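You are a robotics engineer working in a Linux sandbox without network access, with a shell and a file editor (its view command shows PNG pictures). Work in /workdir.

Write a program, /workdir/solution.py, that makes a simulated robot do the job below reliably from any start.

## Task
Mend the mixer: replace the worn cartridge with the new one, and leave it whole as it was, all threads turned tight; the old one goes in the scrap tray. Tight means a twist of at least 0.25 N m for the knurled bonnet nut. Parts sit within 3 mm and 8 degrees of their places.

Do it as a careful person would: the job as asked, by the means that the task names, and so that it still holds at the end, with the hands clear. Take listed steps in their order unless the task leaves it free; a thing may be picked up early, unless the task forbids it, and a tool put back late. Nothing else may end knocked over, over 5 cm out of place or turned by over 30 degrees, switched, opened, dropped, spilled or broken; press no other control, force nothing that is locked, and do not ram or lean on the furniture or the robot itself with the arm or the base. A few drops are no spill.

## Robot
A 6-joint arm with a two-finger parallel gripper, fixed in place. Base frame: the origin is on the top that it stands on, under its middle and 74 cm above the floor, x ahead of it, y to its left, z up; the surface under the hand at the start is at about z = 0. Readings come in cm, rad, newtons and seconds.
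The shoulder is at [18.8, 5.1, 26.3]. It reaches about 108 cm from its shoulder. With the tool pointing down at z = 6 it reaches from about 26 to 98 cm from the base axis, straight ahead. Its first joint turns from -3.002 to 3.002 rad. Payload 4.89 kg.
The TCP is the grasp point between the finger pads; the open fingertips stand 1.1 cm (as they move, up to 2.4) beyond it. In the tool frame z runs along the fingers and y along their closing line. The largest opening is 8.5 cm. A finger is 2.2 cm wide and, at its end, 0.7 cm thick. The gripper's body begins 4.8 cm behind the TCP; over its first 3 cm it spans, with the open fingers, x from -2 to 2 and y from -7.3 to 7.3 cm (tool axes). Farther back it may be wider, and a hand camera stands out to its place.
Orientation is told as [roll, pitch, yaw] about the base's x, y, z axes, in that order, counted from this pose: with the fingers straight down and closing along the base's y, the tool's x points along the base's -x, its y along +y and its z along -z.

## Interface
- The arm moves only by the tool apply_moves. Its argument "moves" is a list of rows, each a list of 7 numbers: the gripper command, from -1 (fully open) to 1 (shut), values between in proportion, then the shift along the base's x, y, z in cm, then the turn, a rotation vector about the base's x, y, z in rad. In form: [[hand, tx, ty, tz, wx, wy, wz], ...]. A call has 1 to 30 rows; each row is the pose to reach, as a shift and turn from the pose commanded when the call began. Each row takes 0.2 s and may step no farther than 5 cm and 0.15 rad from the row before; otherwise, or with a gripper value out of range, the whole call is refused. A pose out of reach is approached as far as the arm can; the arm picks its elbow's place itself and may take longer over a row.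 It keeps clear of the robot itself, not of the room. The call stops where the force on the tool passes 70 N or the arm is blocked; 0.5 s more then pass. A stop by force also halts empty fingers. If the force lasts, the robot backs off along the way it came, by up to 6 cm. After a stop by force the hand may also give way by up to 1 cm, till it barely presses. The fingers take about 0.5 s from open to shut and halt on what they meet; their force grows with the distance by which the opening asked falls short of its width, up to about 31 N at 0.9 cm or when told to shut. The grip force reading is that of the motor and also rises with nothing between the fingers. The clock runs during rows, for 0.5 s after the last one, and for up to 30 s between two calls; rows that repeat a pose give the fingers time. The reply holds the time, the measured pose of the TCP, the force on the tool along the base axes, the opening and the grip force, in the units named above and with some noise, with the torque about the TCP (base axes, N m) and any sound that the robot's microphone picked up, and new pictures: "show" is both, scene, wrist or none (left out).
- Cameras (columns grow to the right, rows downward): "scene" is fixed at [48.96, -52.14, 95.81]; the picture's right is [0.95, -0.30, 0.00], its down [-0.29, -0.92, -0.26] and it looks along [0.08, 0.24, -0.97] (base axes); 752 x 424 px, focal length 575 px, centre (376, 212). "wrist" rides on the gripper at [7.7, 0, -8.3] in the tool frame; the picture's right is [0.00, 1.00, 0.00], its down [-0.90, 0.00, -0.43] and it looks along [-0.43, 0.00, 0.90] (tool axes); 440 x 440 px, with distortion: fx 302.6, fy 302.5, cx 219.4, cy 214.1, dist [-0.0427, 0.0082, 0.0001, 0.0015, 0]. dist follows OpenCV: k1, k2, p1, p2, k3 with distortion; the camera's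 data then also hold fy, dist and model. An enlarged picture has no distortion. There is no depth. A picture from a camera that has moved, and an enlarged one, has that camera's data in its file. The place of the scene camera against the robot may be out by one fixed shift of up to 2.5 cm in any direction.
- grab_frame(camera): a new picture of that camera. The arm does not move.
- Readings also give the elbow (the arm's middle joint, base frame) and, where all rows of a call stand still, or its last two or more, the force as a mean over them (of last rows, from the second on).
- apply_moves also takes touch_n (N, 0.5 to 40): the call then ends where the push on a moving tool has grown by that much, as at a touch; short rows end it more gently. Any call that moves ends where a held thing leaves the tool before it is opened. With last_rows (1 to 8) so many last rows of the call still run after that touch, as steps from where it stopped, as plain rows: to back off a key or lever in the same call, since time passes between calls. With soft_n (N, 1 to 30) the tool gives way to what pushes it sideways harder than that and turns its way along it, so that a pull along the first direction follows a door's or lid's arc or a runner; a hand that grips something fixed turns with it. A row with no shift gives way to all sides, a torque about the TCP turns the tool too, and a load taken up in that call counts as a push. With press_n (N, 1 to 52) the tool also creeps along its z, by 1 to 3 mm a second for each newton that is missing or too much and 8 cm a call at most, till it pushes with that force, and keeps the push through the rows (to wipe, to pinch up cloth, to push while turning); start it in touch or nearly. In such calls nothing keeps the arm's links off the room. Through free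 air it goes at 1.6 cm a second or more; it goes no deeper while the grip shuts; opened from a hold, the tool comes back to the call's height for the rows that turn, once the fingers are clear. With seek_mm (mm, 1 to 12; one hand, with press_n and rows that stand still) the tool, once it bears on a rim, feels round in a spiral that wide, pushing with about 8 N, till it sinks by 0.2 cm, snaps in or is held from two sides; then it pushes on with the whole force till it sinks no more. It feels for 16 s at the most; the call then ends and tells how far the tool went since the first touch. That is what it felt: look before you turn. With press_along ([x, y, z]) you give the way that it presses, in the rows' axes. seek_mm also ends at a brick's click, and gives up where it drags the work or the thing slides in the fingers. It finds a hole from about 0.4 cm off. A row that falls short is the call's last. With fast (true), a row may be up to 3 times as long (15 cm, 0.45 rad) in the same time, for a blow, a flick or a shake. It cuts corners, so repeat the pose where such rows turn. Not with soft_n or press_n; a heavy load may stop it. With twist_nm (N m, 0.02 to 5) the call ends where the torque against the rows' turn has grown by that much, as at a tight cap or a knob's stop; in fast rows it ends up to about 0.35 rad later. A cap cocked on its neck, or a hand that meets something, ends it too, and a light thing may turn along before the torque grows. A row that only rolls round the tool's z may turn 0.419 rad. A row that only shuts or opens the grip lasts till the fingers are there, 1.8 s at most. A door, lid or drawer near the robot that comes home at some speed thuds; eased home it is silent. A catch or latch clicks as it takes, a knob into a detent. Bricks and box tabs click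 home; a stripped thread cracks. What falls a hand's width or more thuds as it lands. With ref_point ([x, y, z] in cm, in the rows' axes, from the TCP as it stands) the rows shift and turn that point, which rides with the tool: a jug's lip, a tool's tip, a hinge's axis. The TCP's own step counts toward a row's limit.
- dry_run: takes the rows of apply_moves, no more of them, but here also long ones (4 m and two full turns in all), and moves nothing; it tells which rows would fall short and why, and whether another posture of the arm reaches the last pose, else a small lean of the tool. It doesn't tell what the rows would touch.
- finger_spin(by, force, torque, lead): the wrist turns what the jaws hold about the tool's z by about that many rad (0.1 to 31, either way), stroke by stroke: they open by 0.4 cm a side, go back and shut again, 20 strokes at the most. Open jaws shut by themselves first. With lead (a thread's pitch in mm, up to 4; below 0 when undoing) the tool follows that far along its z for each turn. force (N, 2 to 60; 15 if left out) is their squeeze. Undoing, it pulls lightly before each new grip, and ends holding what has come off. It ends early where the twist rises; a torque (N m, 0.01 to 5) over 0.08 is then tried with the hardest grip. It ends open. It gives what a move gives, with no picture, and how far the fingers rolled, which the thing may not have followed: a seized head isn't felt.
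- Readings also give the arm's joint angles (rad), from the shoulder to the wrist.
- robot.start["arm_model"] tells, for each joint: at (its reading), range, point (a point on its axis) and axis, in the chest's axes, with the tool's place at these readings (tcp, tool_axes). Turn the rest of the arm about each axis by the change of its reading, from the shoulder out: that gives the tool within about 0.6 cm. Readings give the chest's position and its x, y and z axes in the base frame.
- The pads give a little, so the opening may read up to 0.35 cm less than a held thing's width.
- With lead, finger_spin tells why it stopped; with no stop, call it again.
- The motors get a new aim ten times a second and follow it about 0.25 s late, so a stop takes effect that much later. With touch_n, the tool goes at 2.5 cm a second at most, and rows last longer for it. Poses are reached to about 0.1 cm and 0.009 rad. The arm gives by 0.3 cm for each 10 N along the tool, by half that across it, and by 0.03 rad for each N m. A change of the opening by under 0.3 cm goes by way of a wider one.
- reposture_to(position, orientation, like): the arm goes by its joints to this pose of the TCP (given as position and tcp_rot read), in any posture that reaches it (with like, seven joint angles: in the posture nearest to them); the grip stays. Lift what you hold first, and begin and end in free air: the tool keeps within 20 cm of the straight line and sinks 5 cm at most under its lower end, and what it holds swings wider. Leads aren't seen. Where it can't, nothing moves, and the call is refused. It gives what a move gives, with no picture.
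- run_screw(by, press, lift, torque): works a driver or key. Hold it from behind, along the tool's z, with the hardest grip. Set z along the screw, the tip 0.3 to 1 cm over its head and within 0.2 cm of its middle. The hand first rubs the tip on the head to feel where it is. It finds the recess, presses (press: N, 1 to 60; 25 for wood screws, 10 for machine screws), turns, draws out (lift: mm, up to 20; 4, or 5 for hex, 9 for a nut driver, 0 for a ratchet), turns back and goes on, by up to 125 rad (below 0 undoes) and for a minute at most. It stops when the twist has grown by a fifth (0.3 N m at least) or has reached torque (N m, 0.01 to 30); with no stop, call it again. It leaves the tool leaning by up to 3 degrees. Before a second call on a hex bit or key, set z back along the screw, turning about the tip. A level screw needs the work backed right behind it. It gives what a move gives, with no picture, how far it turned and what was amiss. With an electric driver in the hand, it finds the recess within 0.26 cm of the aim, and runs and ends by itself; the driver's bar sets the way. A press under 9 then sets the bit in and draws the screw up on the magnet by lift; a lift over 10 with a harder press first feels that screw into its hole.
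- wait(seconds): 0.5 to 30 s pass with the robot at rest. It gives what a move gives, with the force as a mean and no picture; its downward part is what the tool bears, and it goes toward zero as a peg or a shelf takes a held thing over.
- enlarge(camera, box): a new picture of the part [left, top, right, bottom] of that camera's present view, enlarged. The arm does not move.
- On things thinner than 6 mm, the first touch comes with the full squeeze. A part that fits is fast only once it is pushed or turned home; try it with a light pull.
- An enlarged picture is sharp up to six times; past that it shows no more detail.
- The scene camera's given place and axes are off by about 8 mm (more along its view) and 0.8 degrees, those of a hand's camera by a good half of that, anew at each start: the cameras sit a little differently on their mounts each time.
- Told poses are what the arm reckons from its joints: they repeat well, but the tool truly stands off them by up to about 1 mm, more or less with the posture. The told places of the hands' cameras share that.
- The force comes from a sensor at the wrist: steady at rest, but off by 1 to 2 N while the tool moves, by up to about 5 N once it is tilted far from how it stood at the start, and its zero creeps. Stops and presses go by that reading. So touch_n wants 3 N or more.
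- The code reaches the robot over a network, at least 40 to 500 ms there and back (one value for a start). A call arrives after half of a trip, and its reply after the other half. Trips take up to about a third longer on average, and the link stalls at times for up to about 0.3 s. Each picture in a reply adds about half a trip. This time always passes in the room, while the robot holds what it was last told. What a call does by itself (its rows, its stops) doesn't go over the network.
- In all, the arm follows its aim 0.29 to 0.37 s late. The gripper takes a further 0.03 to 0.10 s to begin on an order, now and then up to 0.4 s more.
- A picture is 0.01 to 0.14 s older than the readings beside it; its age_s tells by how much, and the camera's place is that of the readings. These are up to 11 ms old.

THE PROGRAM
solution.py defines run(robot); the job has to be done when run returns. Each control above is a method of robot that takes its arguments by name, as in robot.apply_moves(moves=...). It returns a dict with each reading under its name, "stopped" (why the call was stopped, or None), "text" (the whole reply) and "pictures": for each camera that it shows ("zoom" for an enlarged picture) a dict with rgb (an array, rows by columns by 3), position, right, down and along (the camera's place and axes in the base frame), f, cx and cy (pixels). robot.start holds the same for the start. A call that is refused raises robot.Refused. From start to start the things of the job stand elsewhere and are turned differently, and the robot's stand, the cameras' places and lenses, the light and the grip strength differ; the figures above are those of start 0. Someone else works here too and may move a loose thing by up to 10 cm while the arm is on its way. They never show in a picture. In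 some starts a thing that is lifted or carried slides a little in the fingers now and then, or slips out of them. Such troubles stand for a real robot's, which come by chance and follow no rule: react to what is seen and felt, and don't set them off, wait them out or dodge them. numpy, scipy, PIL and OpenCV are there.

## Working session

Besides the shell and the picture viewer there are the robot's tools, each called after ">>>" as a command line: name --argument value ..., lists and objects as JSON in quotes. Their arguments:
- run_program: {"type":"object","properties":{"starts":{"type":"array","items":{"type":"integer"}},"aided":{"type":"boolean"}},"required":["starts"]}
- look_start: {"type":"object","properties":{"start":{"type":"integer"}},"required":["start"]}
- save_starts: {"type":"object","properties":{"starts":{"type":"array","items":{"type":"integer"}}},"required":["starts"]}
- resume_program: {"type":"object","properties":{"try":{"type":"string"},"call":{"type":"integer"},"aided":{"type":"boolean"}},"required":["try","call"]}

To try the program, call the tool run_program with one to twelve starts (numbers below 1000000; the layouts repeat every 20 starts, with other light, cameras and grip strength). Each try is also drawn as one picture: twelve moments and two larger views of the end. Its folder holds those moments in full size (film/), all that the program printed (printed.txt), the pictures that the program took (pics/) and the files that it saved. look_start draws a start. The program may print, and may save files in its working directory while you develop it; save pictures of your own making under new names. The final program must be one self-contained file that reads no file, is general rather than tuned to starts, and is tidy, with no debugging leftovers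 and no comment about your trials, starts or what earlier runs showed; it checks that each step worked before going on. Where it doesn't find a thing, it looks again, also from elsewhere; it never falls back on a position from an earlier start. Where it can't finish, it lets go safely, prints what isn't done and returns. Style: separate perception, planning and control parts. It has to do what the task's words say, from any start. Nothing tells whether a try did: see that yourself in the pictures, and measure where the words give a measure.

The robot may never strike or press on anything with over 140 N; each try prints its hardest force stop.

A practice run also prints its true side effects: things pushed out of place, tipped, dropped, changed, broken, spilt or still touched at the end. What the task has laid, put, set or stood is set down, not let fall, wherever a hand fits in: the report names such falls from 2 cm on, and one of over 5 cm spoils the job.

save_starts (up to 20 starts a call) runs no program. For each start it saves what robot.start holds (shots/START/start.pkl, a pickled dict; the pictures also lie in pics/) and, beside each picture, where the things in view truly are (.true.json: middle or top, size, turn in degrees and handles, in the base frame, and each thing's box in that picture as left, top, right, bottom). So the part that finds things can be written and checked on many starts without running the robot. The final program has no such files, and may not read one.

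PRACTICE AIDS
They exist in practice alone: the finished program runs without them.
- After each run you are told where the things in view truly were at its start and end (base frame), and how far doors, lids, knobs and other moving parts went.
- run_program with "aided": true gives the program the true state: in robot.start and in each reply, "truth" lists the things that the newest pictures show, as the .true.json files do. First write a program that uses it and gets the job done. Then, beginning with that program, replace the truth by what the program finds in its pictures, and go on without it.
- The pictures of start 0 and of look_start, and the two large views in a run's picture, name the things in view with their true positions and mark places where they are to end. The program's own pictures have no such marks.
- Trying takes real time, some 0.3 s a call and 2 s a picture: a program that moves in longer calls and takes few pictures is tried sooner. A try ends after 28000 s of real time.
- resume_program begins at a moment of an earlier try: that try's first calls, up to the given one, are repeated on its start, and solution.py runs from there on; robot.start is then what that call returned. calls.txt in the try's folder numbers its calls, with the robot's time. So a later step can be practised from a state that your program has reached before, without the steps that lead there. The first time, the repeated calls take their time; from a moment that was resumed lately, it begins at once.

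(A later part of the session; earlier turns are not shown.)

```bash
cd /workdir && cat build.sh && cat src/a_head.py src/b_parts.py
```

```text
#!/bin/bash
# build.sh dev [extra] | final
cd /workdir
if [ "$1" = final ]; then cat src/[a-g]_*.py | grep -v '#DEV' > solution.py
else cat src/[a-g]_*.py $2 dev/rec2.py > solution.py; fi
python -m py_compile solution.py && wc -l solution.py; rm -rf __pycache__
"""Replace the cartridge of a mixer tap.

The lever, the dome and the bonnet nut come off and are laid on free spots of the bench, the worn
cartridge goes in the scrap tray, the new one goes in with its lug in the slot, and the tap is built
up again. Lengths are in cm, angles in rad and forces in N, all in the robot's base frame.
"""
import functools
import itertools
import math
import re
from dataclasses import dataclass, replace

import cv2
import numpy as np
from scipy import ndimage, optimize, spatial
from scipy.spatial.transform import Rotation

TURN = 2 * math.pi
QUARTER = math.pi / 2
AHEAD, LEFT, UP = np.eye(3)


class Trouble(Exception):
    """A step cannot be done."""


class Setback(Exception):
    """A step went wrong and can be tried again."""


# ======================================================================================
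# Geometry
# ======================================================================================

def wrap(angle):
    return (angle + math.pi) % TURN - math.pi


def heading(yaw):
    return np.array([math.cos(yaw), math.sin(yaw)])


def at(xy, z):
    return np.array([xy[0], xy[1], z], float)


def apart(a, b):
    """The distance between two points as seen from above."""
    return math.hypot(a[0] - b[0], a[1] - b[1])


def unit(vectors):
    return vectors / np.maximum(np.linalg.norm(vectors, axis=-1, keepdims=True), 1e-9)


def turned(rotvec):
    return cv2.Rodrigues(np.asarray(rotvec, float))[0]


def spread(low, high, spacing):
    """Evenly spaced values between two bounds, half a step off each."""
    count = max(1, round(abs(high - low) / spacing))
    return low + (high - low) * (np.arange(count) + 0.5) / count


@dataclass(frozen=True, eq=False)
class Place:
    """A frame: its origin, and its axes as columns."""
    origin: np.ndarray
    axes: np.ndarray

    @staticmethod
    def upright(origin, yaw=0.0):
        return Place(np.asarray(origin, float), turned(yaw * UP))

    def __call__(self, points):
        return self.origin + np.asarray(points) @ self.axes.T

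    def __matmul__(self, inner):
        return Place(self(inner.origin), self.axes @ inner.axes)

    @property
    def inverse(self):
        return Place(-self.origin @ self.axes, self.axes.T)

    @property
    def yaw(self):
        return math.atan2(self.axes[1, 0], self.axes[0, 0])

    @property
    def slant(self):
        """How far its z axis is from pointing up."""
        return math.acos(np.clip(self.axes[2, 2], -1, 1))

    def shifted(self, shift):
        return Place(self.origin + shift, self.axes)

    def swung(self, rotvec, pivot):
        turn = turned(rotvec)
        return Place(pivot + turn @ (self.origin - pivot), turn @ self.axes)


FINGERS_DOWN = np.diag([-1.0, 1.0, -1.0])
FULL_OPENING = 8.5
PAD_HALF = 1.1
CAMERA_POINT = np.array([7.7, 0.0, -8.3])


def fingertips(opening):
    """How far the fingertips stand beyond the TCP; they swing forward as they shut."""
    return math.sqrt(5.7 ** 2 - (opening / 2 - 0.6) ** 2) - 3.28


@dataclass(frozen=True, eq=False)
class Pose:
    """A pose of the hand. At yaw 0 its camera looks toward +x; a positive tilt raises the camera's side.

    The yaw is not wrapped: it also tells how the wrist is wound.
    """
    point: np.ndarray
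    yaw: float
    tilt: float = 0.0

    @property
    def axes(self):
        return turned(self.yaw * UP) @ turned(self.tilt * LEFT) @ FINGERS_DOWN

    @property
    def place(self):
        return Place(self.point, self.axes)

    def at_height(self, z):
        return replace(self, point=at(self.point, z))

    def raised(self, dz):
        return replace(self, point=self.point + dz * UP)

    def backed(self, distance):
        return replace(self, point=self.point - distance * self.axes[:, 2])

    def wound_near(self, yaw):
        return replace(self, yaw=yaw + wrap(self.yaw - yaw))

    def toward(self, other, share):
        return Pose(self.point + share * (other.point - self.point),
                    self.yaw + share * (other.yaw - self.yaw), self.tilt + share * (other.tilt - self.tilt))


# ======================================================================================
# The mixer and its parts
# ======================================================================================

SPACING = 0.2


class Lathe:
    """A solid of revolution. Its profile of (radius, height) runs out along the foot and up the outside."""

    def __init__(self, colour, profile):
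        self.colour = colour
        corners = np.array(profile, float)
        sides = np.roll(corners, -1, 0) - corners
        outward = unit(sides[:, ::-1] * [1, -1])
        self.creases, self.before, self.after = self._revolve(zip(corners, np.roll(outward, 1, 0), outward), SPACING)
        self.bands = np.array([(corner + share * side, normal) for corner, side, normal in zip(corners, sides, outward)
                               for share in spread(0, 1, SPACING / np.linalg.norm(side))])
        self.skin, self.normals = self._revolve(self.bands, 5 * SPACING)
        section = np.zeros((800, 800), np.uint8)
        cv2.fillPoly(section, [np.round(corners * 100 + [0, 50]).astype(np.int32)], 1)
        self.section = cv2.erode(section, np.ones((5, 5))).astype(bool)

    @staticmethod
    def _revolve(entries, spacing):
        """Carries each entry, a point of the profile with its normals, round the axis."""
        return np.swapaxes([[at(out * heading(angle), up) for out, up in entry] for entry in entries if entry[0][0] > 0
                            for angle in spread(0, TURN, spacing / entry[0][0])], 0, 1)

    def contains(self, points):
        row, column = points[..., 2] * 100 + 50.5, np.hypot(points[..., 0], points[..., 1]) * 100 + 0.5
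        return self.section[np.clip(row, 0, 799).astype(int), np.clip(column, 0, 799).astype(int)]

    def edges(self, eye):
        """Points and tangents of the sharp creases, and of the lines where the surface turns away from the eye."""
        sight = eye - self.creases
        rims = self.creases[((self.before * self.after).sum(1) < 0.85)
                            | ((sight * self.before).sum(1) * (sight * self.after).sum(1) < 0)]
        radius, z = self.bands[self.bands[:, 1, 0] > 0.99, 0].T
        away = max(math.hypot(eye[0], eye[1]), 1e-6)
        flanks = [at(r * heading(math.atan2(eye[1], eye[0]) + side * math.acos(r / away)), h)
                  for side in (1, -1) for r, h in zip(radius, z) if r < away]
        return np.vstack([rims, *flanks]), np.vstack([unit(np.cross(UP, rims))] + [UP] * len(flanks))


class Block:
    """A box between two corners."""

    def __init__(self, colour, low, high):
        self.colour, self.low, self.high = colour, np.array(low), np.array(high)
        creases, skin = [], []
        for axis, direction in enumerate(np.eye(3)):
            along = [spread(a, b, SPACING) if k == axis else (a, b) for k, (a, b) in enumerate(zip(low, high))]
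            creases += [(point, direction) for point in itertools.product(*along)]
            across = [(a, b) if k == axis else spread(a, b, min(0.5, (b - a) / 3)) for k, (a, b) in enumerate(zip(low, high))]
            skin += [(point, direction if point[axis] == high[axis] else -direction)
                     for point in itertools.product(*across)]
        self.creases, self.tangents = np.swapaxes(creases, 0, 1)
        self.skin, self.normals = np.swapaxes(skin, 0, 1)

    def contains(self, points):
        return ((points > self.low + 0.02) & (points < self.high - 0.02)).all(-1)

    def edges(self, _eye):
        return self.creases, self.tangents


@dataclass(eq=False)
class Part:
    """A part in its own frame: the origin in the middle of its foot, z along the mixer's axis, x toward the spout."""
    name: str
    solids: list
    seat: float             # the height of its foot in the whole mixer
    width: float            # its width where it is held when upright
    spare: float            # how much of it then stays below the fingertips
    waist: tuple            # the height and the width at which it is held when it has fallen over
    lying: tuple = (0,)     # the rolls about its axis, in degrees, at which it can lie on its side
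    keyed: bool = False     # whether it fits at one yaw only

    def __post_init__(self):
        self.hull = np.vstack([points for solid in self.solids for points in (solid.creases[::2], solid.skin)])
        self.height = self.hull[:, 2].max()
        self.middle = (self.hull.min(0) + self.hull.max(0)) / 2
        self.radius = np.linalg.norm(self.hull - self.middle, axis=1).max()

    def _in_sight(self, points, eye):
        rays = points[:, None] + unit(eye - points)[:, None] * np.arange(0.06, 5, 0.15)[:, None]
        return ~np.any([solid.contains(rays).any(1) for solid in self.solids], 0)

    def edges(self, eye):
        """The edges that show from a point: points and tangents."""
        points, tangents = (np.vstack(column) for column in zip(*(solid.edges(eye) for solid in self.solids)))
        seen = self._in_sight(points, eye)
        return points[seen], tangents[seen]

    def patches(self, eye, up):
        """The surface points that show from a point, by colour. Chrome that mirrors the bench is left out."""
        for solid in self.solids:
            sight = unit(eye - solid.skin)
            facing = (sight * solid.normals).sum(1)
            seen = facing > 0.25
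            if solid.colour == "chrome":
                seen &= (2 * facing[:, None] * solid.normals - sight) @ up > 0.3
            yield solid.colour, solid.skin[seen][self._in_sight(solid.skin[seen], eye)]

    def resting(self, axes, xy, floor=0.0):
        """Its place when it rests on a level, turned so, with its middle over a point."""
        return Place(at(xy[:2] - (axes @ self.middle)[:2], floor - (self.hull @ axes[2]).min()), axes)

    def attitudes(self):
        """The ways in which it can rest, each as its axes at all yaws."""
        yaws = np.arange(0, TURN, 0.6 / self.radius)
        flat = [np.eye(3)] + [turned(math.pi * AHEAD)] * int(self.height < self.width)
        lying = [turned(QUARTER * AHEAD) @ turned(math.radians(roll) * UP) for roll in self.lying]
        return ([[turned(yaw * UP) @ axes for yaw in (yaws if self.keyed else [0.0])] for axes in flat]
                + [[turned(yaw * UP) @ axes for yaw in yaws] for axes in lying])


def cartridge(body, top):
    return [Lathe(body, [(0, 0), (1.5, 0), (1.75, 0.3), (1.75, 3.14), (1.2, 3.2), (0, 3.2)]),
            Lathe(top, [(0, 3.2), (1.2, 3.2), (1.2, 4.7), (0, 4.7)]),
            Block(top, (-0.44, -0.44, 4.7), (0.44, 0.44, 6.53)),
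            Block(top, (1.73, -0.27, 2.2), (2.03, 0.27, 3.1))]


LEVER = Part("lever", [Lathe("chrome", [(0, 0), (1.893, 0), (1.893, 2.21), (1.594, 2.52), (0, 2.52)]),
                       Block("chrome", (1.6, -0.8, 1.7), (8.4, 0.8, 2.3))],
             seat=11.5, width=3.8, spare=0.25, waist=(0.3, 3.8), lying=(-8, 188), keyed=True)
DOME = Part("dome", [Lathe("chrome", [(2.38, 0), (2.56, 0), (2.56, 1.55), (2.48, 1.92), (2.25, 2.2), (1.85, 2.4),
                                      (1.295, 2.45), (1.295, 2.33), (2.0, 2.1), (2.38, 1.6)])],
            seat=8.8, width=5.1, spare=0.25, waist=(0.7, 5.1))
NUT = Part("nut", [Lathe("brass", [(2.05, 0), (2.305, 0), (2.305, 1.5), (1.25, 1.5), (1.25, 1.1), (2.05, 1.1)])],
           seat=8.9, width=4.6, spare=0.2, waist=(0.75, 4.6))
WORN = Part("worn cartridge", cartridge("rust", "rust"),
            seat=6.8, width=2.4, spare=3.42, waist=(4.7, 2.4), lying=(-45,))
NEW = Part("new cartridge", cartridge("blue", "white"),
           seat=6.8, width=0.9, spare=4.88, waist=(4.7, 2.4), lying=(-45,), keyed=True)

DOTS = np.array([[0.8, -0.4, 2.53], [0.8, 0.4, 2.53]])      # the red and the blue one, on the lever
PLATE_HALF, PLATE_TOP = (4.2, 6.2), 0.3                     # along and across the spout
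BODY_RADIUS, BODY_TOP = 2.7, 10.0
SPOUT_REACH, SPOUT_HALF, SPOUT_TOP = 13.5, 1.1, 7.5
THREAD_LEAD, THREAD_TURNS = 0.15, 3.05
TRAY_HALF, TRAY_FLOOR, TRAY_TOP = (5.5, 4.5), 0.4, 2.5
BENCH_HUE = np.array([-0.24, -0.12])                        # log(R/G) and log(B/G) under white light
```

```bash
cd /workdir && cat src/c_percept.py
```

```text
# ======================================================================================
# Perception
# ======================================================================================

def sample(field, pixels):
    """The field's values at the pixels; 0 outside the picture."""
    flat = np.clip(pixels, -9, 9999).astype(np.float32).reshape(-1, pixels.shape[-2], 2)
    values = cv2.remap(field.astype(np.float32, copy=False), flat, None, cv2.INTER_LINEAR)
    return values.reshape(pixels.shape[:-1] + field.shape[2:])


class View:
    """A picture with its camera. Its colours are balanced so that the bench has its own green."""

    def __init__(self, picture, cast=None):
        self.told = Place(np.array(picture["position"], float),
                          np.array([picture["right"], picture["down"], picture["along"]], float).T)
        self.camera = self.told
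        self.focal = np.array([picture["f"], picture.get("fy", picture["f"])])
        self.middle = np.array([picture["cx"], picture["cy"]]) - 0.5
        self.dist = picture.get("dist")
        self.size = np.array(picture["rgb"].shape[1::-1])
        self.rgb = cv2.GaussianBlur(picture["rgb"].astype(np.float32), (0, 0), 0.8)
        self.log = np.log(self.rgb + 6)
        hue = self.log[..., ::2] - self.log[..., 1:2]
        if cast is None:
            greenish = (hue @ [1.2, 0.8] < -0.2) & (hue.max(-1) < 0.1) & (self.rgb[..., 1] > 45)
            cast = np.median(hue[greenish], 0) - BENCH_HUE if greenish.mean() > 0.02 else np.zeros(2)
        self.cast = cast
        self.redness, self.blueness = np.moveaxis(hue - cast.astype(np.float32), -1, 0)
        self.clear = np.ones(self.redness.shape, np.uint8)
        self._jaws, self._colours, self._edges = None, {}, None

    def remount(self, mount):
        """Corrects the told place of the camera by a shift and a turn in the camera's own axes."""
        self.camera = self.told @ Place(mount[:3], turned(mount[3:]))
        return self

    def hide(self, points):
        """Marks the pixels that a convex body covers."""
        cv2.fillConvexPoly(self.clear, cv2.convexHull(np.round(self.project(points)).astype(np.int32)), 0)

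    def hide_fingers(self, hand, opening):
        """Marks the pixels that the fingers cover."""
        self._jaws = hand, opening
        tip, gap = fingertips(opening) + 0.1, opening / 2 - 0.15
        pad = [(x, gap + y, tip - z) for x in (-1.25, 1.25) for y, z in ((0, 0), (0.9, 0), (2, 4), (0, 4))]
        link = [(x, y, z) for x in (-1.6, 1.6)
                for y, z in ((gap + 0.5, tip - 1.6), (gap + 1.8, tip - 1.6), (8, -5), (0, -6), (gap, tip - 4))]
        for piece, side in itertools.product((pad, link), (1, -1)):
            self.hide(hand(np.array(piece) * [1, side, 1]))
        return self

    def sees(self, points):
        """Which points are in the picture and not behind a finger."""
        pixels = self.project(points)
        seen = sample(self.clear, pixels) > 0.9
        if self._jaws is not None:
            hand, opening = self._jaws
            between = np.abs(hand.inverse(points)[..., 1]) < opening / 2 - 0.1
            seen |= between & ((pixels > 0) & (pixels < self.size - 1)).all(-1)
        return seen

    def project(self, points):
        local = self.camera.inverse(points)
        xy = local[..., :2] / np.maximum(local[..., 2:], 0.1)
        if self.dist is not None:
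            k1, k2, p1, p2, _ = self.dist
            x, y = np.clip(xy[..., 0], -1.2, 1.2), np.clip(xy[..., 1], -1.2, 1.2)
            r2 = x * x + y * y
            xy = xy * (1 + k1 * r2 + k2 * r2 * r2)[..., None] + np.stack(
                [2 * p1 * x * y + p2 * (r2 + 2 * x * x), p1 * (r2 + 2 * y * y) + 2 * p2 * x * y], -1)
        return self.middle + self.focal * xy

    def on_level(self, pixel, z):
        """The point at height z that a pixel shows."""
        xy = (np.asarray(pixel, float) - self.middle) / self.focal
        if self.dist is not None:
            xy = cv2.undistortPoints(xy.reshape(1, 1, 2), np.eye(3), np.asarray(self.dist, float)).ravel()
        ray = self.camera.axes @ np.r_[xy, 1.0]
        return self.camera.origin + ray * (z - self.camera.origin[2]) / min(ray[2], -1e-3)

    def scale(self, point):
        """Pixels per cm at a point."""
        return self.focal[0] / max(self.camera.inverse(point)[2], 0.1)

    def across(self, points, tangents):
        """The directions in the picture across lines through the points."""
        return unit(self.project(points + 0.01 * tangents) - self.project(points))[:, ::-1] * [1, -1]

    def colour(self, name):
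        """How surely each pixel has the colour, from 0 to 1."""
        if name not in self._colours:
            r, b = self.redness, self.blueness
            margins = {
                "bench": (-r - 0.12, r + 0.8, 0.06 - b, (b + 0.45) / 2),
                "red": (r - 0.14, (b + 0.12 + 0.25 * r) / 2, (0.3 - b) / 2),
                "orange": ((r - 0.25) / 2, (-b - 0.02 - 0.25 * r) / 2, (r + 0.55 * b) / 2),
                "blue": ((b - 0.2) / 2, (b - r - 0.3) / 2),
                "brass": ((-b - 0.22) / 2, r + 0.02, (-0.6 * b - r) / 2),
                "white": (r + 0.12, 0.3 - r, (0.2 - b) / 2, (b + 0.35) / 2),
                "chrome": (r + 0.12, 0.45 - r, (0.3 - b) / 2, (b + 0.4) / 2),
                "rust": (r + 0.02, 0.7 - r, (-b - 0.05) / 2),
            }[name]
            sure = np.clip(0.5 + np.minimum.reduce(margins) / 0.08, 0, 1)
            self._colours[name] = (sure * self.clear).astype(np.float32)
        return self._colours[name]

    @property
    def edges(self):
        if self._edges is None:
            self._edges = Edges(self)
        return self._edges


class Edges:
    """The edges of a picture, to a fraction of a pixel and with their directions."""

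    BINS = 12

    def __init__(self, view):
        tone = np.sqrt(cv2.GaussianBlur(view.rgb, (0, 0), 0.7) + 4)
        slope = cv2.Sobel(tone, -1, 1, 0) + 1j * cv2.Sobel(tone, -1, 0, 1)
        doubled = (slope * slope).sum(-1)
        strength, angle = np.sqrt(np.abs(doubled)), np.angle(doubled) / 2
        pixels = np.stack(np.meshgrid(np.arange(view.size[0]), np.arange(view.size[1])), -1)
        normals = np.stack([np.cos(angle), np.sin(angle)], -1)
        before, after = sample(strength, pixels - normals), sample(strength, pixels + normals)
        floor = np.maximum(3 * np.median(strength), 1.25 * cv2.GaussianBlur(strength, (0, 0), 3))
        ridge = (strength > before) & (strength >= after) & (strength > floor)
        offset = (after - before)[ridge] / (2 * (2 * strength - before - after)[ridge])
        self.pixels = pixels[ridge] + normals[ridge] * offset[:, None]
        self.angles = angle[ridge]
        self.distance = np.array([
            cv2.distanceTransform((~ridge | (np.abs(np.sin(angle - k * math.pi / self.BINS)) > 0.3)).astype(np.uint8),
                                  cv2.DIST_L2, 3) for k in range(self.BINS)])
        self.tree = spatial.cKDTree(self._key(self.pixels, self.angles))

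    @staticmethod
    def _key(pixels, angles):
        return np.c_[pixels, 6 * np.cos(2 * angles), 6 * np.sin(2 * angles)]

    def gaps(self, pixels, normals):
        """How far the nearest edge of about the same direction is from each pixel."""
        bins = np.round(np.arctan2(normals[:, 1], normals[:, 0]) * self.BINS / math.pi).astype(int) % self.BINS
        index = np.clip(pixels + 0.5, 0, np.array(self.distance.shape[:0:-1]) - 1).astype(np.int32)
        return self.distance[bins, index[..., 1], index[..., 0]] + np.abs(pixels - index).max(-1)

    def nearest(self, pixels, normals, reach):
        """The nearest edge point of about the same direction for each pixel, and whether it is within reach."""
        if not len(self.pixels):
            return pixels, np.zeros(len(pixels), bool)
        angles = np.arctan2(normals[:, 1], normals[:, 0])
        index = self.tree.query(self._key(pixels, angles))[1]
        way = self.pixels[index] - pixels
        near = (np.abs((way * normals).sum(1)) < reach) & (np.linalg.norm(way, axis=1) < reach + 2)
        return self.pixels[index], near & (np.abs(np.sin(self.angles[index] - angles)) < 0.35)


class Grid:
    """A square map of the bench round a point."""

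    def __init__(self, middle, half, cell):
        count = round(half / cell)
        self.cell, self.corner = cell, np.asarray(middle[:2], float) - count * cell
        steps = np.arange(2 * count + 1) * cell
        self.xy = self.corner + np.stack(np.meshgrid(steps, steps, indexing="ij"), -1)

    def pixels(self, view, z):
        return view.project(np.dstack([self.xy, np.full(self.xy.shape[:2], z)]))

    def index(self, points):
        index = np.round((np.asarray(points)[..., :2] - self.corner) / self.cell).astype(int)
        return tuple(np.moveaxis(np.clip(index, 0, len(self.xy) - 1), -1, 0))

    def distance(self, point):
        return np.linalg.norm(self.xy - point[:2], axis=-1)

    def peak(self, layer):
        index = np.unravel_index(np.argmax(layer), layer.shape)
        return layer[index], self.xy[index]


def mean_over(layer, stencil):
    return cv2.filter2D(layer, -1, (stencil / stencil.sum()).astype(np.float32), borderType=cv2.BORDER_CONSTANT)


@dataclass(frozen=True)
class Sighting:
    """A part's place, with the shares of its edges and of its surface that the pictures bear out there."""
    place: Place
    edges: float
    colour: float
    length: float

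    @property
    def merit(self):
        return self.length * (self.edges - 0.3 - 0.5 * (1 - self.colour))

    @property
    def sure(self):
        return self.edges > 0.5 and self.colour > 0.5 and self.edges + 0.5 * self.colour > 0.95

    def __lt__(self, other):
        return self.merit < other.merit


def outline(part, place, view):
    """The part's edge points that the view shows: in the part's frame, as pixels, and their normals."""
    points, tangents = part.edges(place.inverse(view.camera.origin))
    placed = place(points)
    return points, view.project(placed), view.across(placed, tangents @ place.axes.T)


def colour_match(part, place, view, shifts):
    """For each shift in pixels, how many of the part's surface points have their colour, and how many are seen."""
    right, seen = np.zeros(len(shifts)), np.zeros(len(shifts))
    for colour, points in part.patches(place.inverse(view.camera.origin), place.axes[2]):
        if len(points):
            pixels = view.project(place(points)) + shifts[:, None]
            right += sample(view.colour(colour), pixels).sum(1)
            seen += sample(view.clear, pixels).sum(1)
    return right, seen


def appraise(part, place, views):
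    """How well the views bear out that the part is at the place."""
    found = expected = right = seen = 0.0
    for view in views:
        points, pixels, normals = outline(part, place, view)
        shown = view.sees(place(points))
        found += view.edges.nearest(pixels, normals, max(1.3, 0.05 * view.scale(place.origin)))[1][shown].sum()
        expected += shown.sum()
        right, seen = np.add((right, seen), np.ravel(colour_match(part, place, view, np.zeros((1, 2)))))
    return Sighting(place, found / max(expected, 20), right / max(seen, 5), expected * SPACING)


def slide(part, place, views, shifts, tolerance):
    """The shift that lays the part best on the views: (merit, place)."""
    merit, middle = np.zeros(len(shifts)), place(part.middle)
    for view in views:
        _, pixels, normals = outline(part, place, view)
        moves = (view.project(middle + shifts) - view.project(middle)).astype(np.float32)
        gaps = view.edges.gaps(pixels[::2].astype(np.float32) + moves[:, None], normals[::2])
        right, seen = colour_match(part, place, view, moves)
        near = np.clip(1.2 - gaps / (tolerance * view.scale(middle)), 0, 1).mean(1)
        merit += len(pixels) * (near - 0.5 + 0.5 * right / max(seen.max(), 5))
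    return merit.max(), place.shifted(shifts[merit.argmax()])


def refine(part, place, views, freedom, frame=np.eye(3)):
    """Draws the part's edges onto those of the views.

    `freedom` tells how far the place may well be out: along the three axes of the frame, and about them.
    """
    moved = np.zeros(6)
    stiffness = np.diag(0.04 / np.array(freedom) ** 2)
    for reach in (0.3, 0.25, 0.2, 0.15, 0.12, 0.09, 0.07, 0.05, 0.05):
        pivot = place(part.middle)
        lhs, rhs = stiffness.copy(), -stiffness @ moved
        for view in views:
            points, pixels, normals = outline(part, place, view)
            scale = view.scale(pivot)
            within = max(1.5, reach * scale)
            targets, near = view.edges.nearest(pixels, normals, within)
            misses = ((targets - pixels) * normals).sum(1)
            placed = place(points)
            slopes = np.stack([((view.project(placed + 0.01 * axis) - pixels) * normals).sum(1) / 0.01
                               for axis in frame.T], -1)
            jacobian = np.c_[slopes, np.cross((placed - pivot) @ frame, slopes)] / scale
            weights = near * (1 - (misses / within) ** 2) ** 2 * view.sees(placed)
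            lhs += jacobian.T @ (jacobian * weights[:, None])
            rhs += jacobian.T @ (weights * misses) / scale
        step = np.linalg.solve(lhs, rhs)
        moved += step
        place = place.swung(frame @ step[3:], pivot).shifted(frame @ step[:3])
    return appraise(part, place, views)


def level_shifts(radius, step):
    return Grid((0, 0), radius, step).xy.reshape(-1, 2) @ np.eye(2, 3)


def best_fit(part, places, views, shifts, tolerance, freedom, frame=np.eye(3)):
    """Slides the part over the views from each of the places, and refines the likeliest."""
    tries = sorted((slide(part, place, views, shifts, tolerance) for place in places), key=lambda entry: -entry[0])
    return max(refine(part, place, views, freedom, frame) for _, place in tries[:3])


def spin_cartridge(part, place, views, freedom):
    """Turns a cartridge about its own axis till its stem and its lug lie on those in the views."""
    def spun(start, angle):
        return start.swung(angle * start.axes[:, 2], start.origin)

    square = max(appraise(part, spun(place, angle), views) for angle in spread(0, TURN, 0.12)).place
    spin_cartridge.dbg = [refine(part, spun(square, k * QUARTER), views, freedom) for k in range(4)]  #DEV
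    return max(refine(part, spun(square, k * QUARTER), views, freedom) for k in range(4))


def find_resting(part, views, near, radius):
    """The best sighting of the part at rest on the bench, in any attitude, with its middle near a point."""
    freedom = (2, 2, 0.2, 0.05, 0.05, 0.5)
    attitudes = part.attitudes()
    if part is LEVER:
        dotted = all(find_dots(view, at(near, DOTS[0, 2]), radius + 3) is not None for view in views)
        attitudes = attitudes[:1] if dotted else attitudes
    found = [best_fit(part, [part.resting(axes, near) for axes in attitude], views, level_shifts(radius, 0.25),
                      0.3, freedom) for attitude in attitudes]
    find_resting.dbg = found  #DEV
    return spin_cartridge(part, max(found).place, views, freedom) if part is NEW else max(found)


def settled(part, place):
    """The place of a resting part without the small errors that put it askew or off the bench."""
    if place.slant < 0.06:
        place = Place.upright(place.origin, place.yaw)
    lowest = place(part.hull)[:, 2].min()
    return place.shifted(-lowest * UP) if lowest < 0.25 else place


def find_on_mixer(part, views, mixer):
    """The best sighting of the part standing on the mixer's axis, at its seat or above it."""
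    places = [mixer.shifted(z * UP) for z in part.seat + np.arange(-0.3, 4.6, 0.1)]
    return best_fit(part, places, views, level_shifts(0.1, 0.05), 0.1, (0.05, 0.05, 0.3, 0.02, 0.02, 0.1))


def find_held(part, place, view, hand):
    """The best sighting of a part between the fingers, where it may have slid down or swung from the place."""
    slid = [place.shifted(-drop * UP) for drop in np.arange(-0.3, part.height / 2, 0.15)]
    shifts = np.outer(np.linspace(-0.1, 0.1, 5), hand.axes[:, 1])
    straight = best_fit(part, slid, [view], shifts, 0.1, (0.01, 0.2, 0.5, 0.003, 0.003, 0.05), hand.axes)
    swung = [start.swung(angle * hand.axes[:, 1], hand(1.5 * UP))
             for start in slid[::2] for angle in np.radians(np.arange(-24, 25, 6))]
    free = best_fit(part, [straight.place] + swung * int(straight.edges < 0.75), [view], level_shifts(0.4, 0.08),
                    0.12, (0.5, 0.3, 0.5, 0.01, 0.1, 0.05), hand.axes)
    return free if part is LEVER or free.edges > straight.edges + 0.1 else straight


def find_tray(views, grid):
    """The scrap tray, an orange oblong with no orange round it: its place, or None."""
    pixels = [grid.pixels(view, TRAY_TOP - 0.3) for view in views]
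    seen = sum(sample(view.clear, where) for view, where in zip(views, pixels))
    orange = sum(sample(view.colour("orange"), where) for view, where in zip(views, pixels))
    evidence = ((2 * orange - seen) / np.maximum(seen, 1)).astype(np.float32)
    offsets = Grid((0, 0), 8, grid.cell).xy
    best, place = 0.2, None
    for yaw in spread(0, math.pi, 0.05):
        inside = (np.abs(offsets @ turned(yaw * UP)[:2, :2]) < TRAY_HALF).all(-1)
        score, middle = grid.peak(mean_over(evidence, inside))
        if score > best:
            best, place = score, Place.upright(at(middle, 0), yaw)
    find_tray.dbg = best  #DEV
    return place


def likely_spots(part, views, earlier, grid, taken):
    """Points of the bench where the part may lie, the likeliest first.

    The new cartridge shows by its blue. Any other part shows by hiding the bench, and by what has changed
    since earlier views from the same poses, where there are such.
    """
    signs = green = seen = 0.0
    for view, before in itertools.zip_longest(views, earlier):
        pixels = grid.pixels(view, 1.8)
        shown, bench = sample(view.clear, pixels), sample(view.colour("bench"), pixels)
        sign = sample(view.colour("blue"), pixels) if part is NEW else shown - bench
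        if before is not None and part is not NEW:
            change = cv2.blur(sample(view.log, pixels) - sample(before.log, grid.pixels(before, 1.8)), (2, 2))
            sign *= np.clip((np.ptp(change, axis=-1) + 0.3 * np.abs(change[..., 1])) / 0.1 - 0.7, 0, 1)
        signs, green, seen = signs + sign, green + bench, seen + shown
    ring = np.abs(Grid((0, 0), 10, grid.cell).distance(np.zeros(2)) - part.radius - 2) < 1
    evidence = ndimage.gaussian_filter(signs / np.maximum(seen, 1.5) * ~taken, 0.4 * part.radius / grid.cell)
    evidence *= 0.3 + 0.7 * mean_over(green / np.maximum(seen, 1), ring) ** 2
    for _ in range(4):
        strength, spot = grid.peak(evidence)
        print("spot", part.name, spot.round(1), round(float(strength), 2))  #DEV
        if strength > 0.03:
            yield spot
        evidence[grid.distance(spot) < 4.5] = 0


def is_bare(view, points):
    """Whether nothing lies on the bench under the points, as far as the view shows it."""
    pixels = view.project(points * [1, 1, 0] + UP)
    return (sample(view.clear, pixels) - sample(view.colour("bench"), pixels)).mean() < 0.15
```

```bash
cd /workdir && cat src/d_mixer.py src/e_plan.py
```

```text
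def find_plate(view, grid, yaws):
    """The mixer's plate, two red strips beside a pale middle on the green: (score, middle, yaw up to half a turn)."""
    pixels = grid.pixels(view, PLATE_TOP)
    red, bench, orange = (sample(view.colour(name), pixels) for name in ("red", "bench", "orange"))
    pale = np.clip(sample(view.clear, pixels) - red - bench - orange, 0, 1)
    offsets = Grid((0, 0), 10, grid.cell).xy
    best = (0.0, None, None)
    for yaw in yaws:
        along, across = np.abs(offsets @ heading(yaw)), offsets @ heading(yaw + QUARTER)
        outside = np.maximum(along - PLATE_HALF[0], np.abs(across) - PLATE_HALF[1])
        strips = [mean_over(red, (outside < -0.1) & (side * across > 4.4)) for side in (1, -1)]
        score = ((np.minimum(*strips) + strips[0] + strips[1]) / 3
                 * mean_over(bench, (outside > 0.3) & (outside < 2))
                 * mean_over(pale, (outside < -0.4) & (np.abs(across) < 4.1)))
        value, middle = grid.peak(score)
        if value > best[0]:
            best = (value, middle, yaw)
    return best


def steepest_fall(field, pixels, normals, reach):
    """Where the field falls most steeply along each normal, near each pixel: (pixels, falls)."""
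    steps = np.arange(-reach - 2, reach + 2.1, 0.5)
    values = sample(field, pixels[:, None] + normals[:, None] * steps[:, None])
    fall = -ndimage.gaussian_filter1d(values, 2.0, axis=1, order=1, mode="nearest")
    rows, k = np.arange(len(pixels)), fall[:, 4:-4].argmax(1) + 4
    before, peak, after = fall[rows, k - 1], fall[rows, k], fall[rows, k + 1]
    shift = steps[k] + 0.5 * np.clip((after - before) / (2 * (2 * peak - before - after) + 1e-9), -1, 1)
    return pixels + normals * shift[:, None], peak


def plate_outline(view, middle, yaw):
    """Points of the plate's outline in its own frame, with where the picture has them and their normals."""
    eye = Place.upright(at(middle, 0), yaw).inverse(view.camera.origin)
    points, tangents = [], []
    for axis, side in itertools.product((0, 1), (1, -1)):
        for along in np.arange(-PLATE_HALF[1 - axis] + 0.3, PLATE_HALF[1 - axis] - 0.2, 0.2):
            if axis == 1 or abs(along) > 4.5:
                point = np.array([along, along, PLATE_TOP / (2 if side * eye[axis] > PLATE_HALF[axis] else 1)])
                point[axis] = side * PLATE_HALF[axis]
                points.append(point)
                tangents.append(side * np.cross(np.eye(3)[axis], UP))
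    points, tangents = np.array(points), np.array(tangents)
    guess = np.r_[middle, 0.0, yaw]
    for reach in (0.45, 0.15):
        place = Place.upright(guess[:3], guess[3])
        normals = view.across(place(points), tangents @ place.axes.T)
        pixels, fall = steepest_fall(view.redness, view.project(place(points)), normals, reach * view.scale(guess[:3]))
        good = ((fall > 0.01) & (sample(view.colour("red"), pixels - 5 * normals) > 0.5)
                & (sample(view.colour("bench"), pixels + 6 * normals) > 0.5))
        if good.sum() < 40:
            return None
        found = points[good], pixels[good], normals[good]
        guess = optimize.least_squares(lambda p, edge: outline_misses(view, Place.upright(p[:3], p[3]), *edge),
                                       guess, args=(found,), loss="soft_l1", f_scale=0.5).x
    return found


def outline_misses(view, place, points, pixels, normals):
    return ((view.project(place(points)) - pixels) * normals).sum(1)


def find_dots(view, near, radius):
    """The pixels of the lever's red and blue dot, if they are within the radius of a point at their height."""
    spots = []
    for name, channel in (("red", 0), ("blue", 2)):
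        count, labels, stats, middles = cv2.connectedComponentsWithStats((view.colour(name) > 0.5).astype(np.uint8))
        tint = view.rgb[..., channel] - view.rgb[..., 1] * math.exp(view.cast[channel // 2])
        spots.append([])
        for k in range(1, count):
            point = view.on_level(middles[k], near[2])
            compact = stats[k, 4] > 0.5 * max(stats[k, 2:4]) ** 2
            if compact and apart(point, near) < radius and 0.03 < stats[k, 4] / view.scale(point) ** 2 < 0.3:
                weight = np.clip(tint / max(np.median(tint[labels == k]), 1) - 0.3, 1e-3, 0.5)
                weight *= cv2.dilate((labels == k).astype(np.uint8), np.ones((5, 5)))
                spots[-1].append(np.array(ndimage.center_of_mass(weight))[::-1])

    def mismatch(pair):
        return abs(apart(*(view.on_level(pixel, near[2]) for pixel in pair)) - apart(*DOTS))

    best = min(itertools.product(*spots), key=mismatch, default=None)
    return np.array(best) if best is not None and mismatch(best) < 0.15 else None


def calibrate(views, middle, yaw):
    """Fits the mixer's place and the hand camera's mounting error to views from all round the whole mixer."""
    on_top = DOTS + LEVER.seat * UP
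    dots = [find_dots(view, at(middle, on_top[0, 2]), 3.5) for view in views]
    sides = [(view.on_level(pair[1], 0) - view.on_level(pair[0], 0))[:2] @ heading(yaw + QUARTER)
             for view, pair in zip(views, dots) if pair is not None]
    if len(sides) < 4:
        return None
    yaw += 0.0 if np.median(sides) > 0 else math.pi
    outlines = []
    for view in views:
        score, spot, turn = find_plate(view, Grid(middle, 12, 0.2), yaw + np.radians(np.arange(-8, 9, 2)))
        outlines.append(plate_outline(view, spot, turn) if score > 0.1 else None)
    if sum(edge is not None for edge in outlines) < 4:
        return None

    def misses(p):
        place, result = Place.upright(at(p, 0), p[2]), [p[3:6] / 2, p[6:9] / 0.05]
        for view, pair, edge in zip(views, dots, outlines):
            view.remount(p[3:9])
            if pair is not None:
                result.append(3 * (view.project(place(on_top)) - pair).ravel())
            if edge is not None:
                result.append(0.5 * outline_misses(view, place, *edge))
        return np.concatenate(result)

    fit = optimize.least_squares(misses, np.r_[middle, yaw, np.zeros(6)], loss="soft_l1", x_scale="jac")
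    if np.median(np.abs(fit.fun)) > 0.6:
        return None
    return Place.upright(at(fit.x, 0), fit.x[2]), fit.x[3:]


# ======================================================================================
# Planning
# ======================================================================================

FINGER_ROOM = 1.8       # how much wider than a part the fingers open round it
LOOK_HEIGHT = 18.5
SURVEY_HEIGHT = 33.0
TALLEST = 27.0          # the height taken for whatever hides the bench and is not known


class Kinematics:
    """The arm's chain of joints, from the model that the robot tells."""

    def __init__(self, start):
        model = start["arm_model"]
        chest = Place(np.array(start["chest position"]), np.array(start["chest axes"]).T)
        self.zero, self.limits = np.array(model["at"]), np.array(model["range"])
        self.points, self.directions = chest(model["point"]), np.array(model["axis"]) @ chest.axes.T
        self.tool = chest @ Place(np.array(model["tcp"]), np.array(model["tool_axes"]).T)

    def forward(self, joints):
        """The tool's place, and a point and the direction of every joint axis."""
        moved, points, directions = Place.upright(np.zeros(3)), [], []
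        for angle, point, direction in zip(joints - self.zero, self.points, self.directions):
            points.append(moved(point))
            directions.append(moved.axes @ direction)
            moved = moved.swung(angle * directions[-1], points[-1])
        return moved @ self.tool, np.array(points), np.array(directions)

    def solve(self, joints, pose):
        """The joint angles near the given ones that reach the pose, or None."""
        for _ in range(15):
            tool, points, directions = self.forward(joints)
            miss = np.r_[pose.point - tool.origin, 30 * cv2.Rodrigues(pose.axes @ tool.axes.T)[0].ravel()]
            if np.abs(miss).max() < 0.05:
                return joints
            jacobian = np.vstack([np.cross(directions, tool.origin - points).T, 30 * directions.T])
            step = np.linalg.solve(jacobian.T @ jacobian + 0.1 * np.eye(len(joints)), jacobian.T @ miss)
            joints = joints + step * min(1.0, 0.5 / np.abs(step).max())
        return None

    def follow(self, joints, start, end):
        """The joint angles after a straight move between two poses, or None if it passes a limit."""
        steps = math.ceil(max(np.linalg.norm(end.point - start.point) / 8,
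                              abs(end.yaw - start.yaw) / 0.8, abs(end.tilt - start.tilt) / 0.2, 1))
        movable = self.limits[:, 1] > self.limits[:, 0]
        for k in range(steps):
            joints = self.solve(joints, start.toward(end, (k + 1) / steps))
            if joints is None:
                return None
            room = np.minimum(joints - self.limits[:, 0], self.limits[:, 1] - joints)[movable].min()
            if room < (0.12 if k == steps - 1 else 0.03):
                return None
        return joints

    def reach(self, joints, start, end):
        """The end pose, wound the shortest way that the wrist allows, with its joint angles; or None."""
        nearest = end.wound_near(start.yaw)
        for pose in (nearest, replace(end, yaw=nearest.yaw - math.copysign(TURN, nearest.yaw - start.yaw))):
            reached = self.follow(joints, start, pose)
            if reached is not None:
                return pose, reached
        return None


def hand_boxes(opening):
    """Boxes in the tool frame that hold the pads, the fingers' links, the gripper, the camera and the wrist."""
    tip, gap = fingertips(opening), opening / 2
    fingers = np.array([[(-PAD_HALF, gap, tip - 3.8), (PAD_HALF, gap + 0.8, tip)],
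                        [(-1.4, gap + 0.7, -4.8), (1.4, gap + 3.1, tip - 2.0)]])
    body = [[(-2, -7.3, -7.8), (2, 7.3, -4.8)], [(-4, -6.5, -11), (4, 6.5, -7.8)],
            [(3, -2.4, -12.5), (10, 2.4, -7.2)], [(-4.6, -4.6, -29), (4.6, 4.6, -11)]]
    return np.vstack([fingers, np.sort(fingers * [1, -1, 1], axis=1), body])


@functools.lru_cache(maxsize=None)
def hand_points(opening):
    """Points on the faces of those boxes."""
    points = []
    for low, high in hand_boxes(opening):
        filled = np.array(list(itertools.product(*(np.linspace(a, b, math.ceil((b - a) / 1.3) + 1)
                                                   for a, b in zip(low, high)))))
        points.append(filled[((filled == low) | (filled == high)).any(1)])
    return np.vstack(points)


def widened(heights, cells):
    return cv2.dilate(heights, cv2.getStructuringElement(cv2.MORPH_ELLIPSE, (2 * cells + 1, 2 * cells + 1)))


class Bench:
    """What is known of the bench: where the job's things are, and how high anything else may reach."""

    def __init__(self, mixer):
        self.mixer, self.tray = mixer, None
        self.places = {part: self.seat(part) for part in (LEVER, DOME, NUT, WORN)}
        self.grid = Grid(mixer.origin, 50, 0.5)
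        self.shunned = np.zeros(self.grid.xy.shape[:2], bool)
        along, across = np.moveaxis(self._local(mixer), -1, 0)
        self.fixed = np.maximum.reduce([
            2 * PLATE_TOP * (np.abs(self._local(mixer)) < PLATE_HALF).all(-1),
            SPOUT_TOP * ((along > 0) & (along < SPOUT_REACH) & (np.abs(across) < SPOUT_HALF)),
            BODY_TOP * (self.grid.distance(mixer.origin) < BODY_RADIUS)]).astype(np.float32)
        self.other = np.where(widened(self.fixed, 3) > 0, 0, TALLEST).astype(np.float32)

    def _local(self, place):
        return (self.grid.xy - place.origin[:2]) @ place.axes[:2, :2]

    def _part_heights(self, part):
        heights, points = np.zeros_like(self.fixed), self.places[part](part.hull)
        np.maximum.at(heights, self.grid.index(points), points[:, 2])
        return heights

    def _tray_heights(self):
        inside = (TRAY_HALF - np.abs(self._local(self.tray))).min(-1)
        return np.select([inside > 0.4, inside > -0.2], [TRAY_FLOOR - 0.3, TRAY_TOP], 0).astype(np.float32)

    def seat(self, part):
        return self.mixer.shifted(part.seat * UP)

    def on_mixer(self, place):
        return apart(place.origin, self.mixer.origin) < BODY_RADIUS and place.origin[2] > WORN.seat - 1

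    def in_tray(self, part):
        points = self.tray.inverse(self.places[part](part.hull))
        return (np.abs(points[:, :2]) < TRAY_HALF).all() and points[:, 2].min() < TRAY_FLOOR + 0.8

    def note(self, part, place):
        self.places[part] = place
        self.other[widened(self._part_heights(part), 4) > 0] = 0

    def note_tray(self, place):
        self.tray = place
        self.other[widened(self._tray_heights(), 4) > 0] = 0

    def carve(self, view):
        """Lowers the map wherever the view sees the bare bench through it."""
        green = cv2.medianBlur(view.colour("bench"), 5)
        for z in np.arange(0, TALLEST, 1.5):
            self.other[(self.other > z) & (sample(green, self.grid.pixels(view, z)) > 0.7)] = z
        self.other = cv2.morphologyEx(self.other, cv2.MORPH_OPEN, np.ones((3, 3)))

    def known(self, without):
        """The heights of the mixer, the tray and the parts but one."""
        layers = [self.fixed] + [self._part_heights(part) for part in self.places if part is not without]
        return np.maximum.reduce(layers + ([self._tray_heights()] if self.tray else []))

    def accounted_for(self):
        """The cells where the known parts and the mixer's top show in a view from above."""
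        taken = self.grid.distance(self.mixer.origin) < BODY_RADIUS + 1
        for part in self.places:
            if not self.on_mixer(self.places[part]):
                taken |= widened(self._part_heights(part), 2) > 0
        return taken


@dataclass(frozen=True)
class Grip:
    """A way to take a part: the poses at which the fingers shut in turn, and the tilt at which to put it down."""
    poses: tuple
    width: float
    tilt_after: float = 0.0


class Planner:
    """Chooses poses for dealing with one part, for the bench and the arm as they are now."""

    def __init__(self, bench, arm, part=None):
        self.bench, self.arm, self.part = bench, arm, part
        self.known = bench.known(without=part)
        self.solid, self.doubtful = widened(self.known, 1), widened(bench.other, 1)
        self.close = widened(np.maximum(self.known, bench.other), 4)

    def crowding(self, pose, opening, held=None):
        """How much the hand is hemmed in at the pose; infinite if it or what it holds meets a known thing."""
        points = pose.place(hand_points(opening))
        if held is not None:
            points = np.vstack([points, (pose.place @ held)(self.part.hull) + 0.3 * UP])
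        index, z = self.bench.grid.index(points), points[:, 2]
        if (z < self.solid[index]).any():
            return math.inf
        return 0.5 * math.sqrt((z < self.doubtful[index]).sum()) + 0.1 * math.sqrt((z < self.close[index]).sum())

    def within_reach(self, pose):
        """Whether the arm gets to the pose, and keeps its wrist off the bench and the mixer there."""
        reached = self.arm.reach(pose)
        if reached is None:
            return False
        corners = self.arm.kinematics.forward(reached[1])[1][3:]
        links = np.linspace(corners[:-1], corners[1:], 8).reshape(-1, 3)
        under = widened(np.maximum(self.known, 0.6 * self.bench.other), 11)[self.bench.grid.index(links)]
        return (links[:, 2] > under + 7).all() and self.arm.would_arrive(reached[0])

    def first_within_reach(self, options, poses=lambda option: [option]):
        """Of pairs (cost, option), the cheapest option whose poses are all within reach, or None."""
        ranked = sorted((entry for entry in options if entry[0] < math.inf), key=lambda entry: entry[0])
        return next((option for _, option in ranked[:60] if all(map(self.within_reach, poses(option)))), None)

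    def travel_height(self, end, held):
        """The height at which the hand, with what it holds, clears everything on its way to a pose."""
        body = hand_points(FULL_OPENING) if held is None else np.vstack([hand_points(4.0), held(self.part.hull)])
        height = 0.0
        for share in np.linspace(0, 1, 25):
            points = self.arm.pose.toward(end, share).at_height(0).place(body)
            height = max(height, (self.close[self.bench.grid.index(points)] - points[:, 2]).max())
        return height + 1.5

    def lookouts(self, point):
        """Two poses over a point, a quarter turn apart, from which the camera has a free sight of it."""
        options = []
        for yaw in self.arm.pose.yaw + np.arange(-4, 4) * TURN / 8:
            poses = [Pose(at(point, LOOK_HEIGHT), yaw + turn) for turn in (0, QUARTER)]
            sight = np.vstack([np.linspace(at(point, 3), pose.place(CAMERA_POINT), 20) for pose in poses])
            hidden = (sight[:, 2] < widened(self.known, 5)[self.bench.grid.index(sight)]).sum()
            crowded = sum(self.crowding(pose, FULL_OPENING) for pose in poses)
            options.append((hidden + 0.3 * crowded + 0.2 * abs(yaw - self.arm.pose.yaw), poses))
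        return self.first_within_reach(options, lambda poses: poses)

    def grip_pose(self, place, yaw, tilt):
        """The pose at which the pads take the part, and its width there; None if the part is in the hand's way."""
        upright = place.slant < 0.5
        height, width = (0.0, self.part.width) if upright else self.part.waist
        axes, tip = Pose(place.origin, yaw, tilt).axes, fingertips(width)
        point = place(height * UP) - axes @ ((tip - 0.8) * UP)
        hull = place(self.part.hull)
        lowest = point[2] - tip * math.cos(tilt) - PAD_HALF * abs(math.sin(tilt))
        floor = hull[:, 2].min() + (self.part.spare if upright else 0.25)
        pose = Pose(point + max(floor - lowest, 0) * UP, yaw, tilt)
        inside = pose.place.inverse(hull)[:, None]
        boxes = hand_boxes(width + 0.3)
        if ((inside > boxes[:, 0]) & (inside < boxes[:, 1])).all(-1).any():
            return None
        return pose, width

    def grip_yaws(self, place):
        if 0.5 < place.slant < math.pi - 0.5:
            return math.atan2(place.axes[1, 2], place.axes[0, 2]) + np.array([0, math.pi])
        return place.yaw + np.arange(0, TURN, QUARTER if self.part is NEW else TURN / 16)

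    def carrying_grip(self, place):
        """A grip from straight above that is fit for taking the part where it belongs, or None.

        A first grip across the final one centres the part in the hand, where there is room for it.
        """
        if place.slant > 0.1 and self.part is not WORN:
            return None
        options = []
        for pose, width in filter(None, (self.grip_pose(place, yaw, 0.0) for yaw in self.grip_yaws(place))):
            cost = self.crowding(pose, width + FINGER_ROOM) + 0.1 * abs(wrap(pose.yaw - self.arm.pose.yaw))
            if self.part is LEVER:
                cost += 3 * abs(math.sin(pose.yaw - place.yaw)) + 0.5 * abs(wrap(pose.yaw - place.yaw))
            if self.part.keyed and self.arm.reach(self.fitting_pose(pose.place.inverse @ place)) is None:
                continue
            options.append((cost + 4, Grip((pose,), width)))
            for turn in (QUARTER, -QUARTER) if self.part in (NEW, NUT, DOME) else ():
                across = replace(pose, yaw=pose.yaw + turn)
                options.append((cost + self.crowding(across, width + FINGER_ROOM)
                                + self.crowding(pose.toward(across, 0.5), width + FINGER_ROOM) / 2,
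                                Grip((across, pose), width)))
        options = [(cost, grip) for cost, grip in options if cost < math.inf and self.arm.can_roll(grip.poses)]
        return self.first_within_reach(options, lambda grip: grip.poses)

    def righting_grip(self, place):
        """A grip by which the part can be put on a free spot, as nearly upright as can be; or None."""
        tilts, options = np.radians(np.arange(-40, 71, 10)), []
        for pose, width in filter(None, (self.grip_pose(place, yaw, tilt)
                                         for yaw in self.grip_yaws(place) for tilt in tilts)):
            held = pose.place.inverse @ place
            cost, after = min((10 * max((Pose(pose.point, 0.0, tilt).place @ held).slant, 0.15)
                               + (tilt - 0.2) ** 2 + (pose.tilt - 0.2) ** 2, tilt) for tilt in tilts)
            for lift in (0.0, 0.5):
                options.append((cost + 2 * lift + self.crowding(pose.raised(lift), width + FINGER_ROOM),
                                Grip((pose.raised(lift),), width, after)))
        return self.first_within_reach(options, lambda grip: grip.poses)

    def setting_pose(self, held, xy, yaw, tilt, floor=0.0):
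        """The pose at which the held part, or else a fingertip, just touches a level with its middle over a point."""
        hand = Pose(np.zeros(3), yaw, tilt).place
        lowest = min((hand @ held)(self.part.hull)[:, 2].min(), hand(hand_points(4.0))[:, 2].min() - 0.05)
        return Pose(at(xy[:2] - (hand @ held)(self.part.middle)[:2], floor - lowest), yaw, tilt)

    def _setting_options(self, held, spots, tilt, floor):
        for (cost, xy), turn in itertools.product(spots, np.arange(-6, 6) * TURN / 12):
            pose = self.setting_pose(held, xy, self.arm.pose.yaw + turn, tilt, floor)
            opening = round(self.arm.width + FINGER_ROOM, 1)
            yield cost + 0.3 * abs(turn) + self.crowding(pose.raised(0.2), opening, held), pose

    def parking_pose(self, held, tilt):
        """A pose that puts the held part on a roomy spot of the bench, not far from the mixer; or None."""
        grid = self.bench.grid
        to_known = ndimage.distance_transform_edt((self.known == 0) & ~self.bench.shunned) * grid.cell
        to_other = ndimage.distance_transform_edt(self.bench.other == 0) * grid.cell
        from_mixer, from_arm = grid.distance(self.bench.mixer.origin), grid.distance(self.arm.kinematics.points[0])
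        room = self.part.radius + 1.5
        cost = (np.maximum(room + 3.5 - to_known, 0) + 0.6 * np.maximum(13 - to_other, 0)
                + np.maximum(14 - from_mixer, 0) + 0.15 * from_mixer + 0.05 * grid.distance(self.arm.pose.point)
                + 0.5 * np.maximum(np.abs(from_arm - 58) - 18, 0))
        cost[(to_known < room) | (to_other < room)] = math.inf
        spots = []
        while len(spots) < 8 and cost.min() < math.inf:
            merit, xy = grid.peak(-cost)
            spots.append((-merit, xy))
            cost[grid.distance(xy) < 5] = math.inf
        return self.first_within_reach(self._setting_options(held, spots, tilt, 0.0))

    def scrapping_pose(self, held):
        """A pose that puts the held part in the tray, or None."""
        spots = [(0.5 * math.hypot(x, 2 * y), self.bench.tray((x, y, 0))) for x in (0, -2, 2) for y in (0, -1, 1)]
        return self.first_within_reach(self._setting_options(held, spots, level_tilt(held), TRAY_FLOOR))

    def fitting_pose(self, held):
        """The pose at which the held part is in its seat."""
        tilt = level_tilt(held)
        yaw = self.bench.mixer.yaw
        if self.part.keyed:
            yaw -= (Pose(np.zeros(3), 0.0, tilt).place @ held).yaw
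        hand = Pose(np.zeros(3), yaw, tilt)
        return replace(hand, point=self.bench.seat(self.part).origin - hand.place(held.origin))


def level_tilt(held):
    """The hand's tilt that makes up for a small swing of the held part between the pads."""
    tilt = math.atan2(held.axes[0, 2], -held.axes[2, 2])
    return tilt if 0.025 < abs(tilt) < 0.5 else 0.0
```

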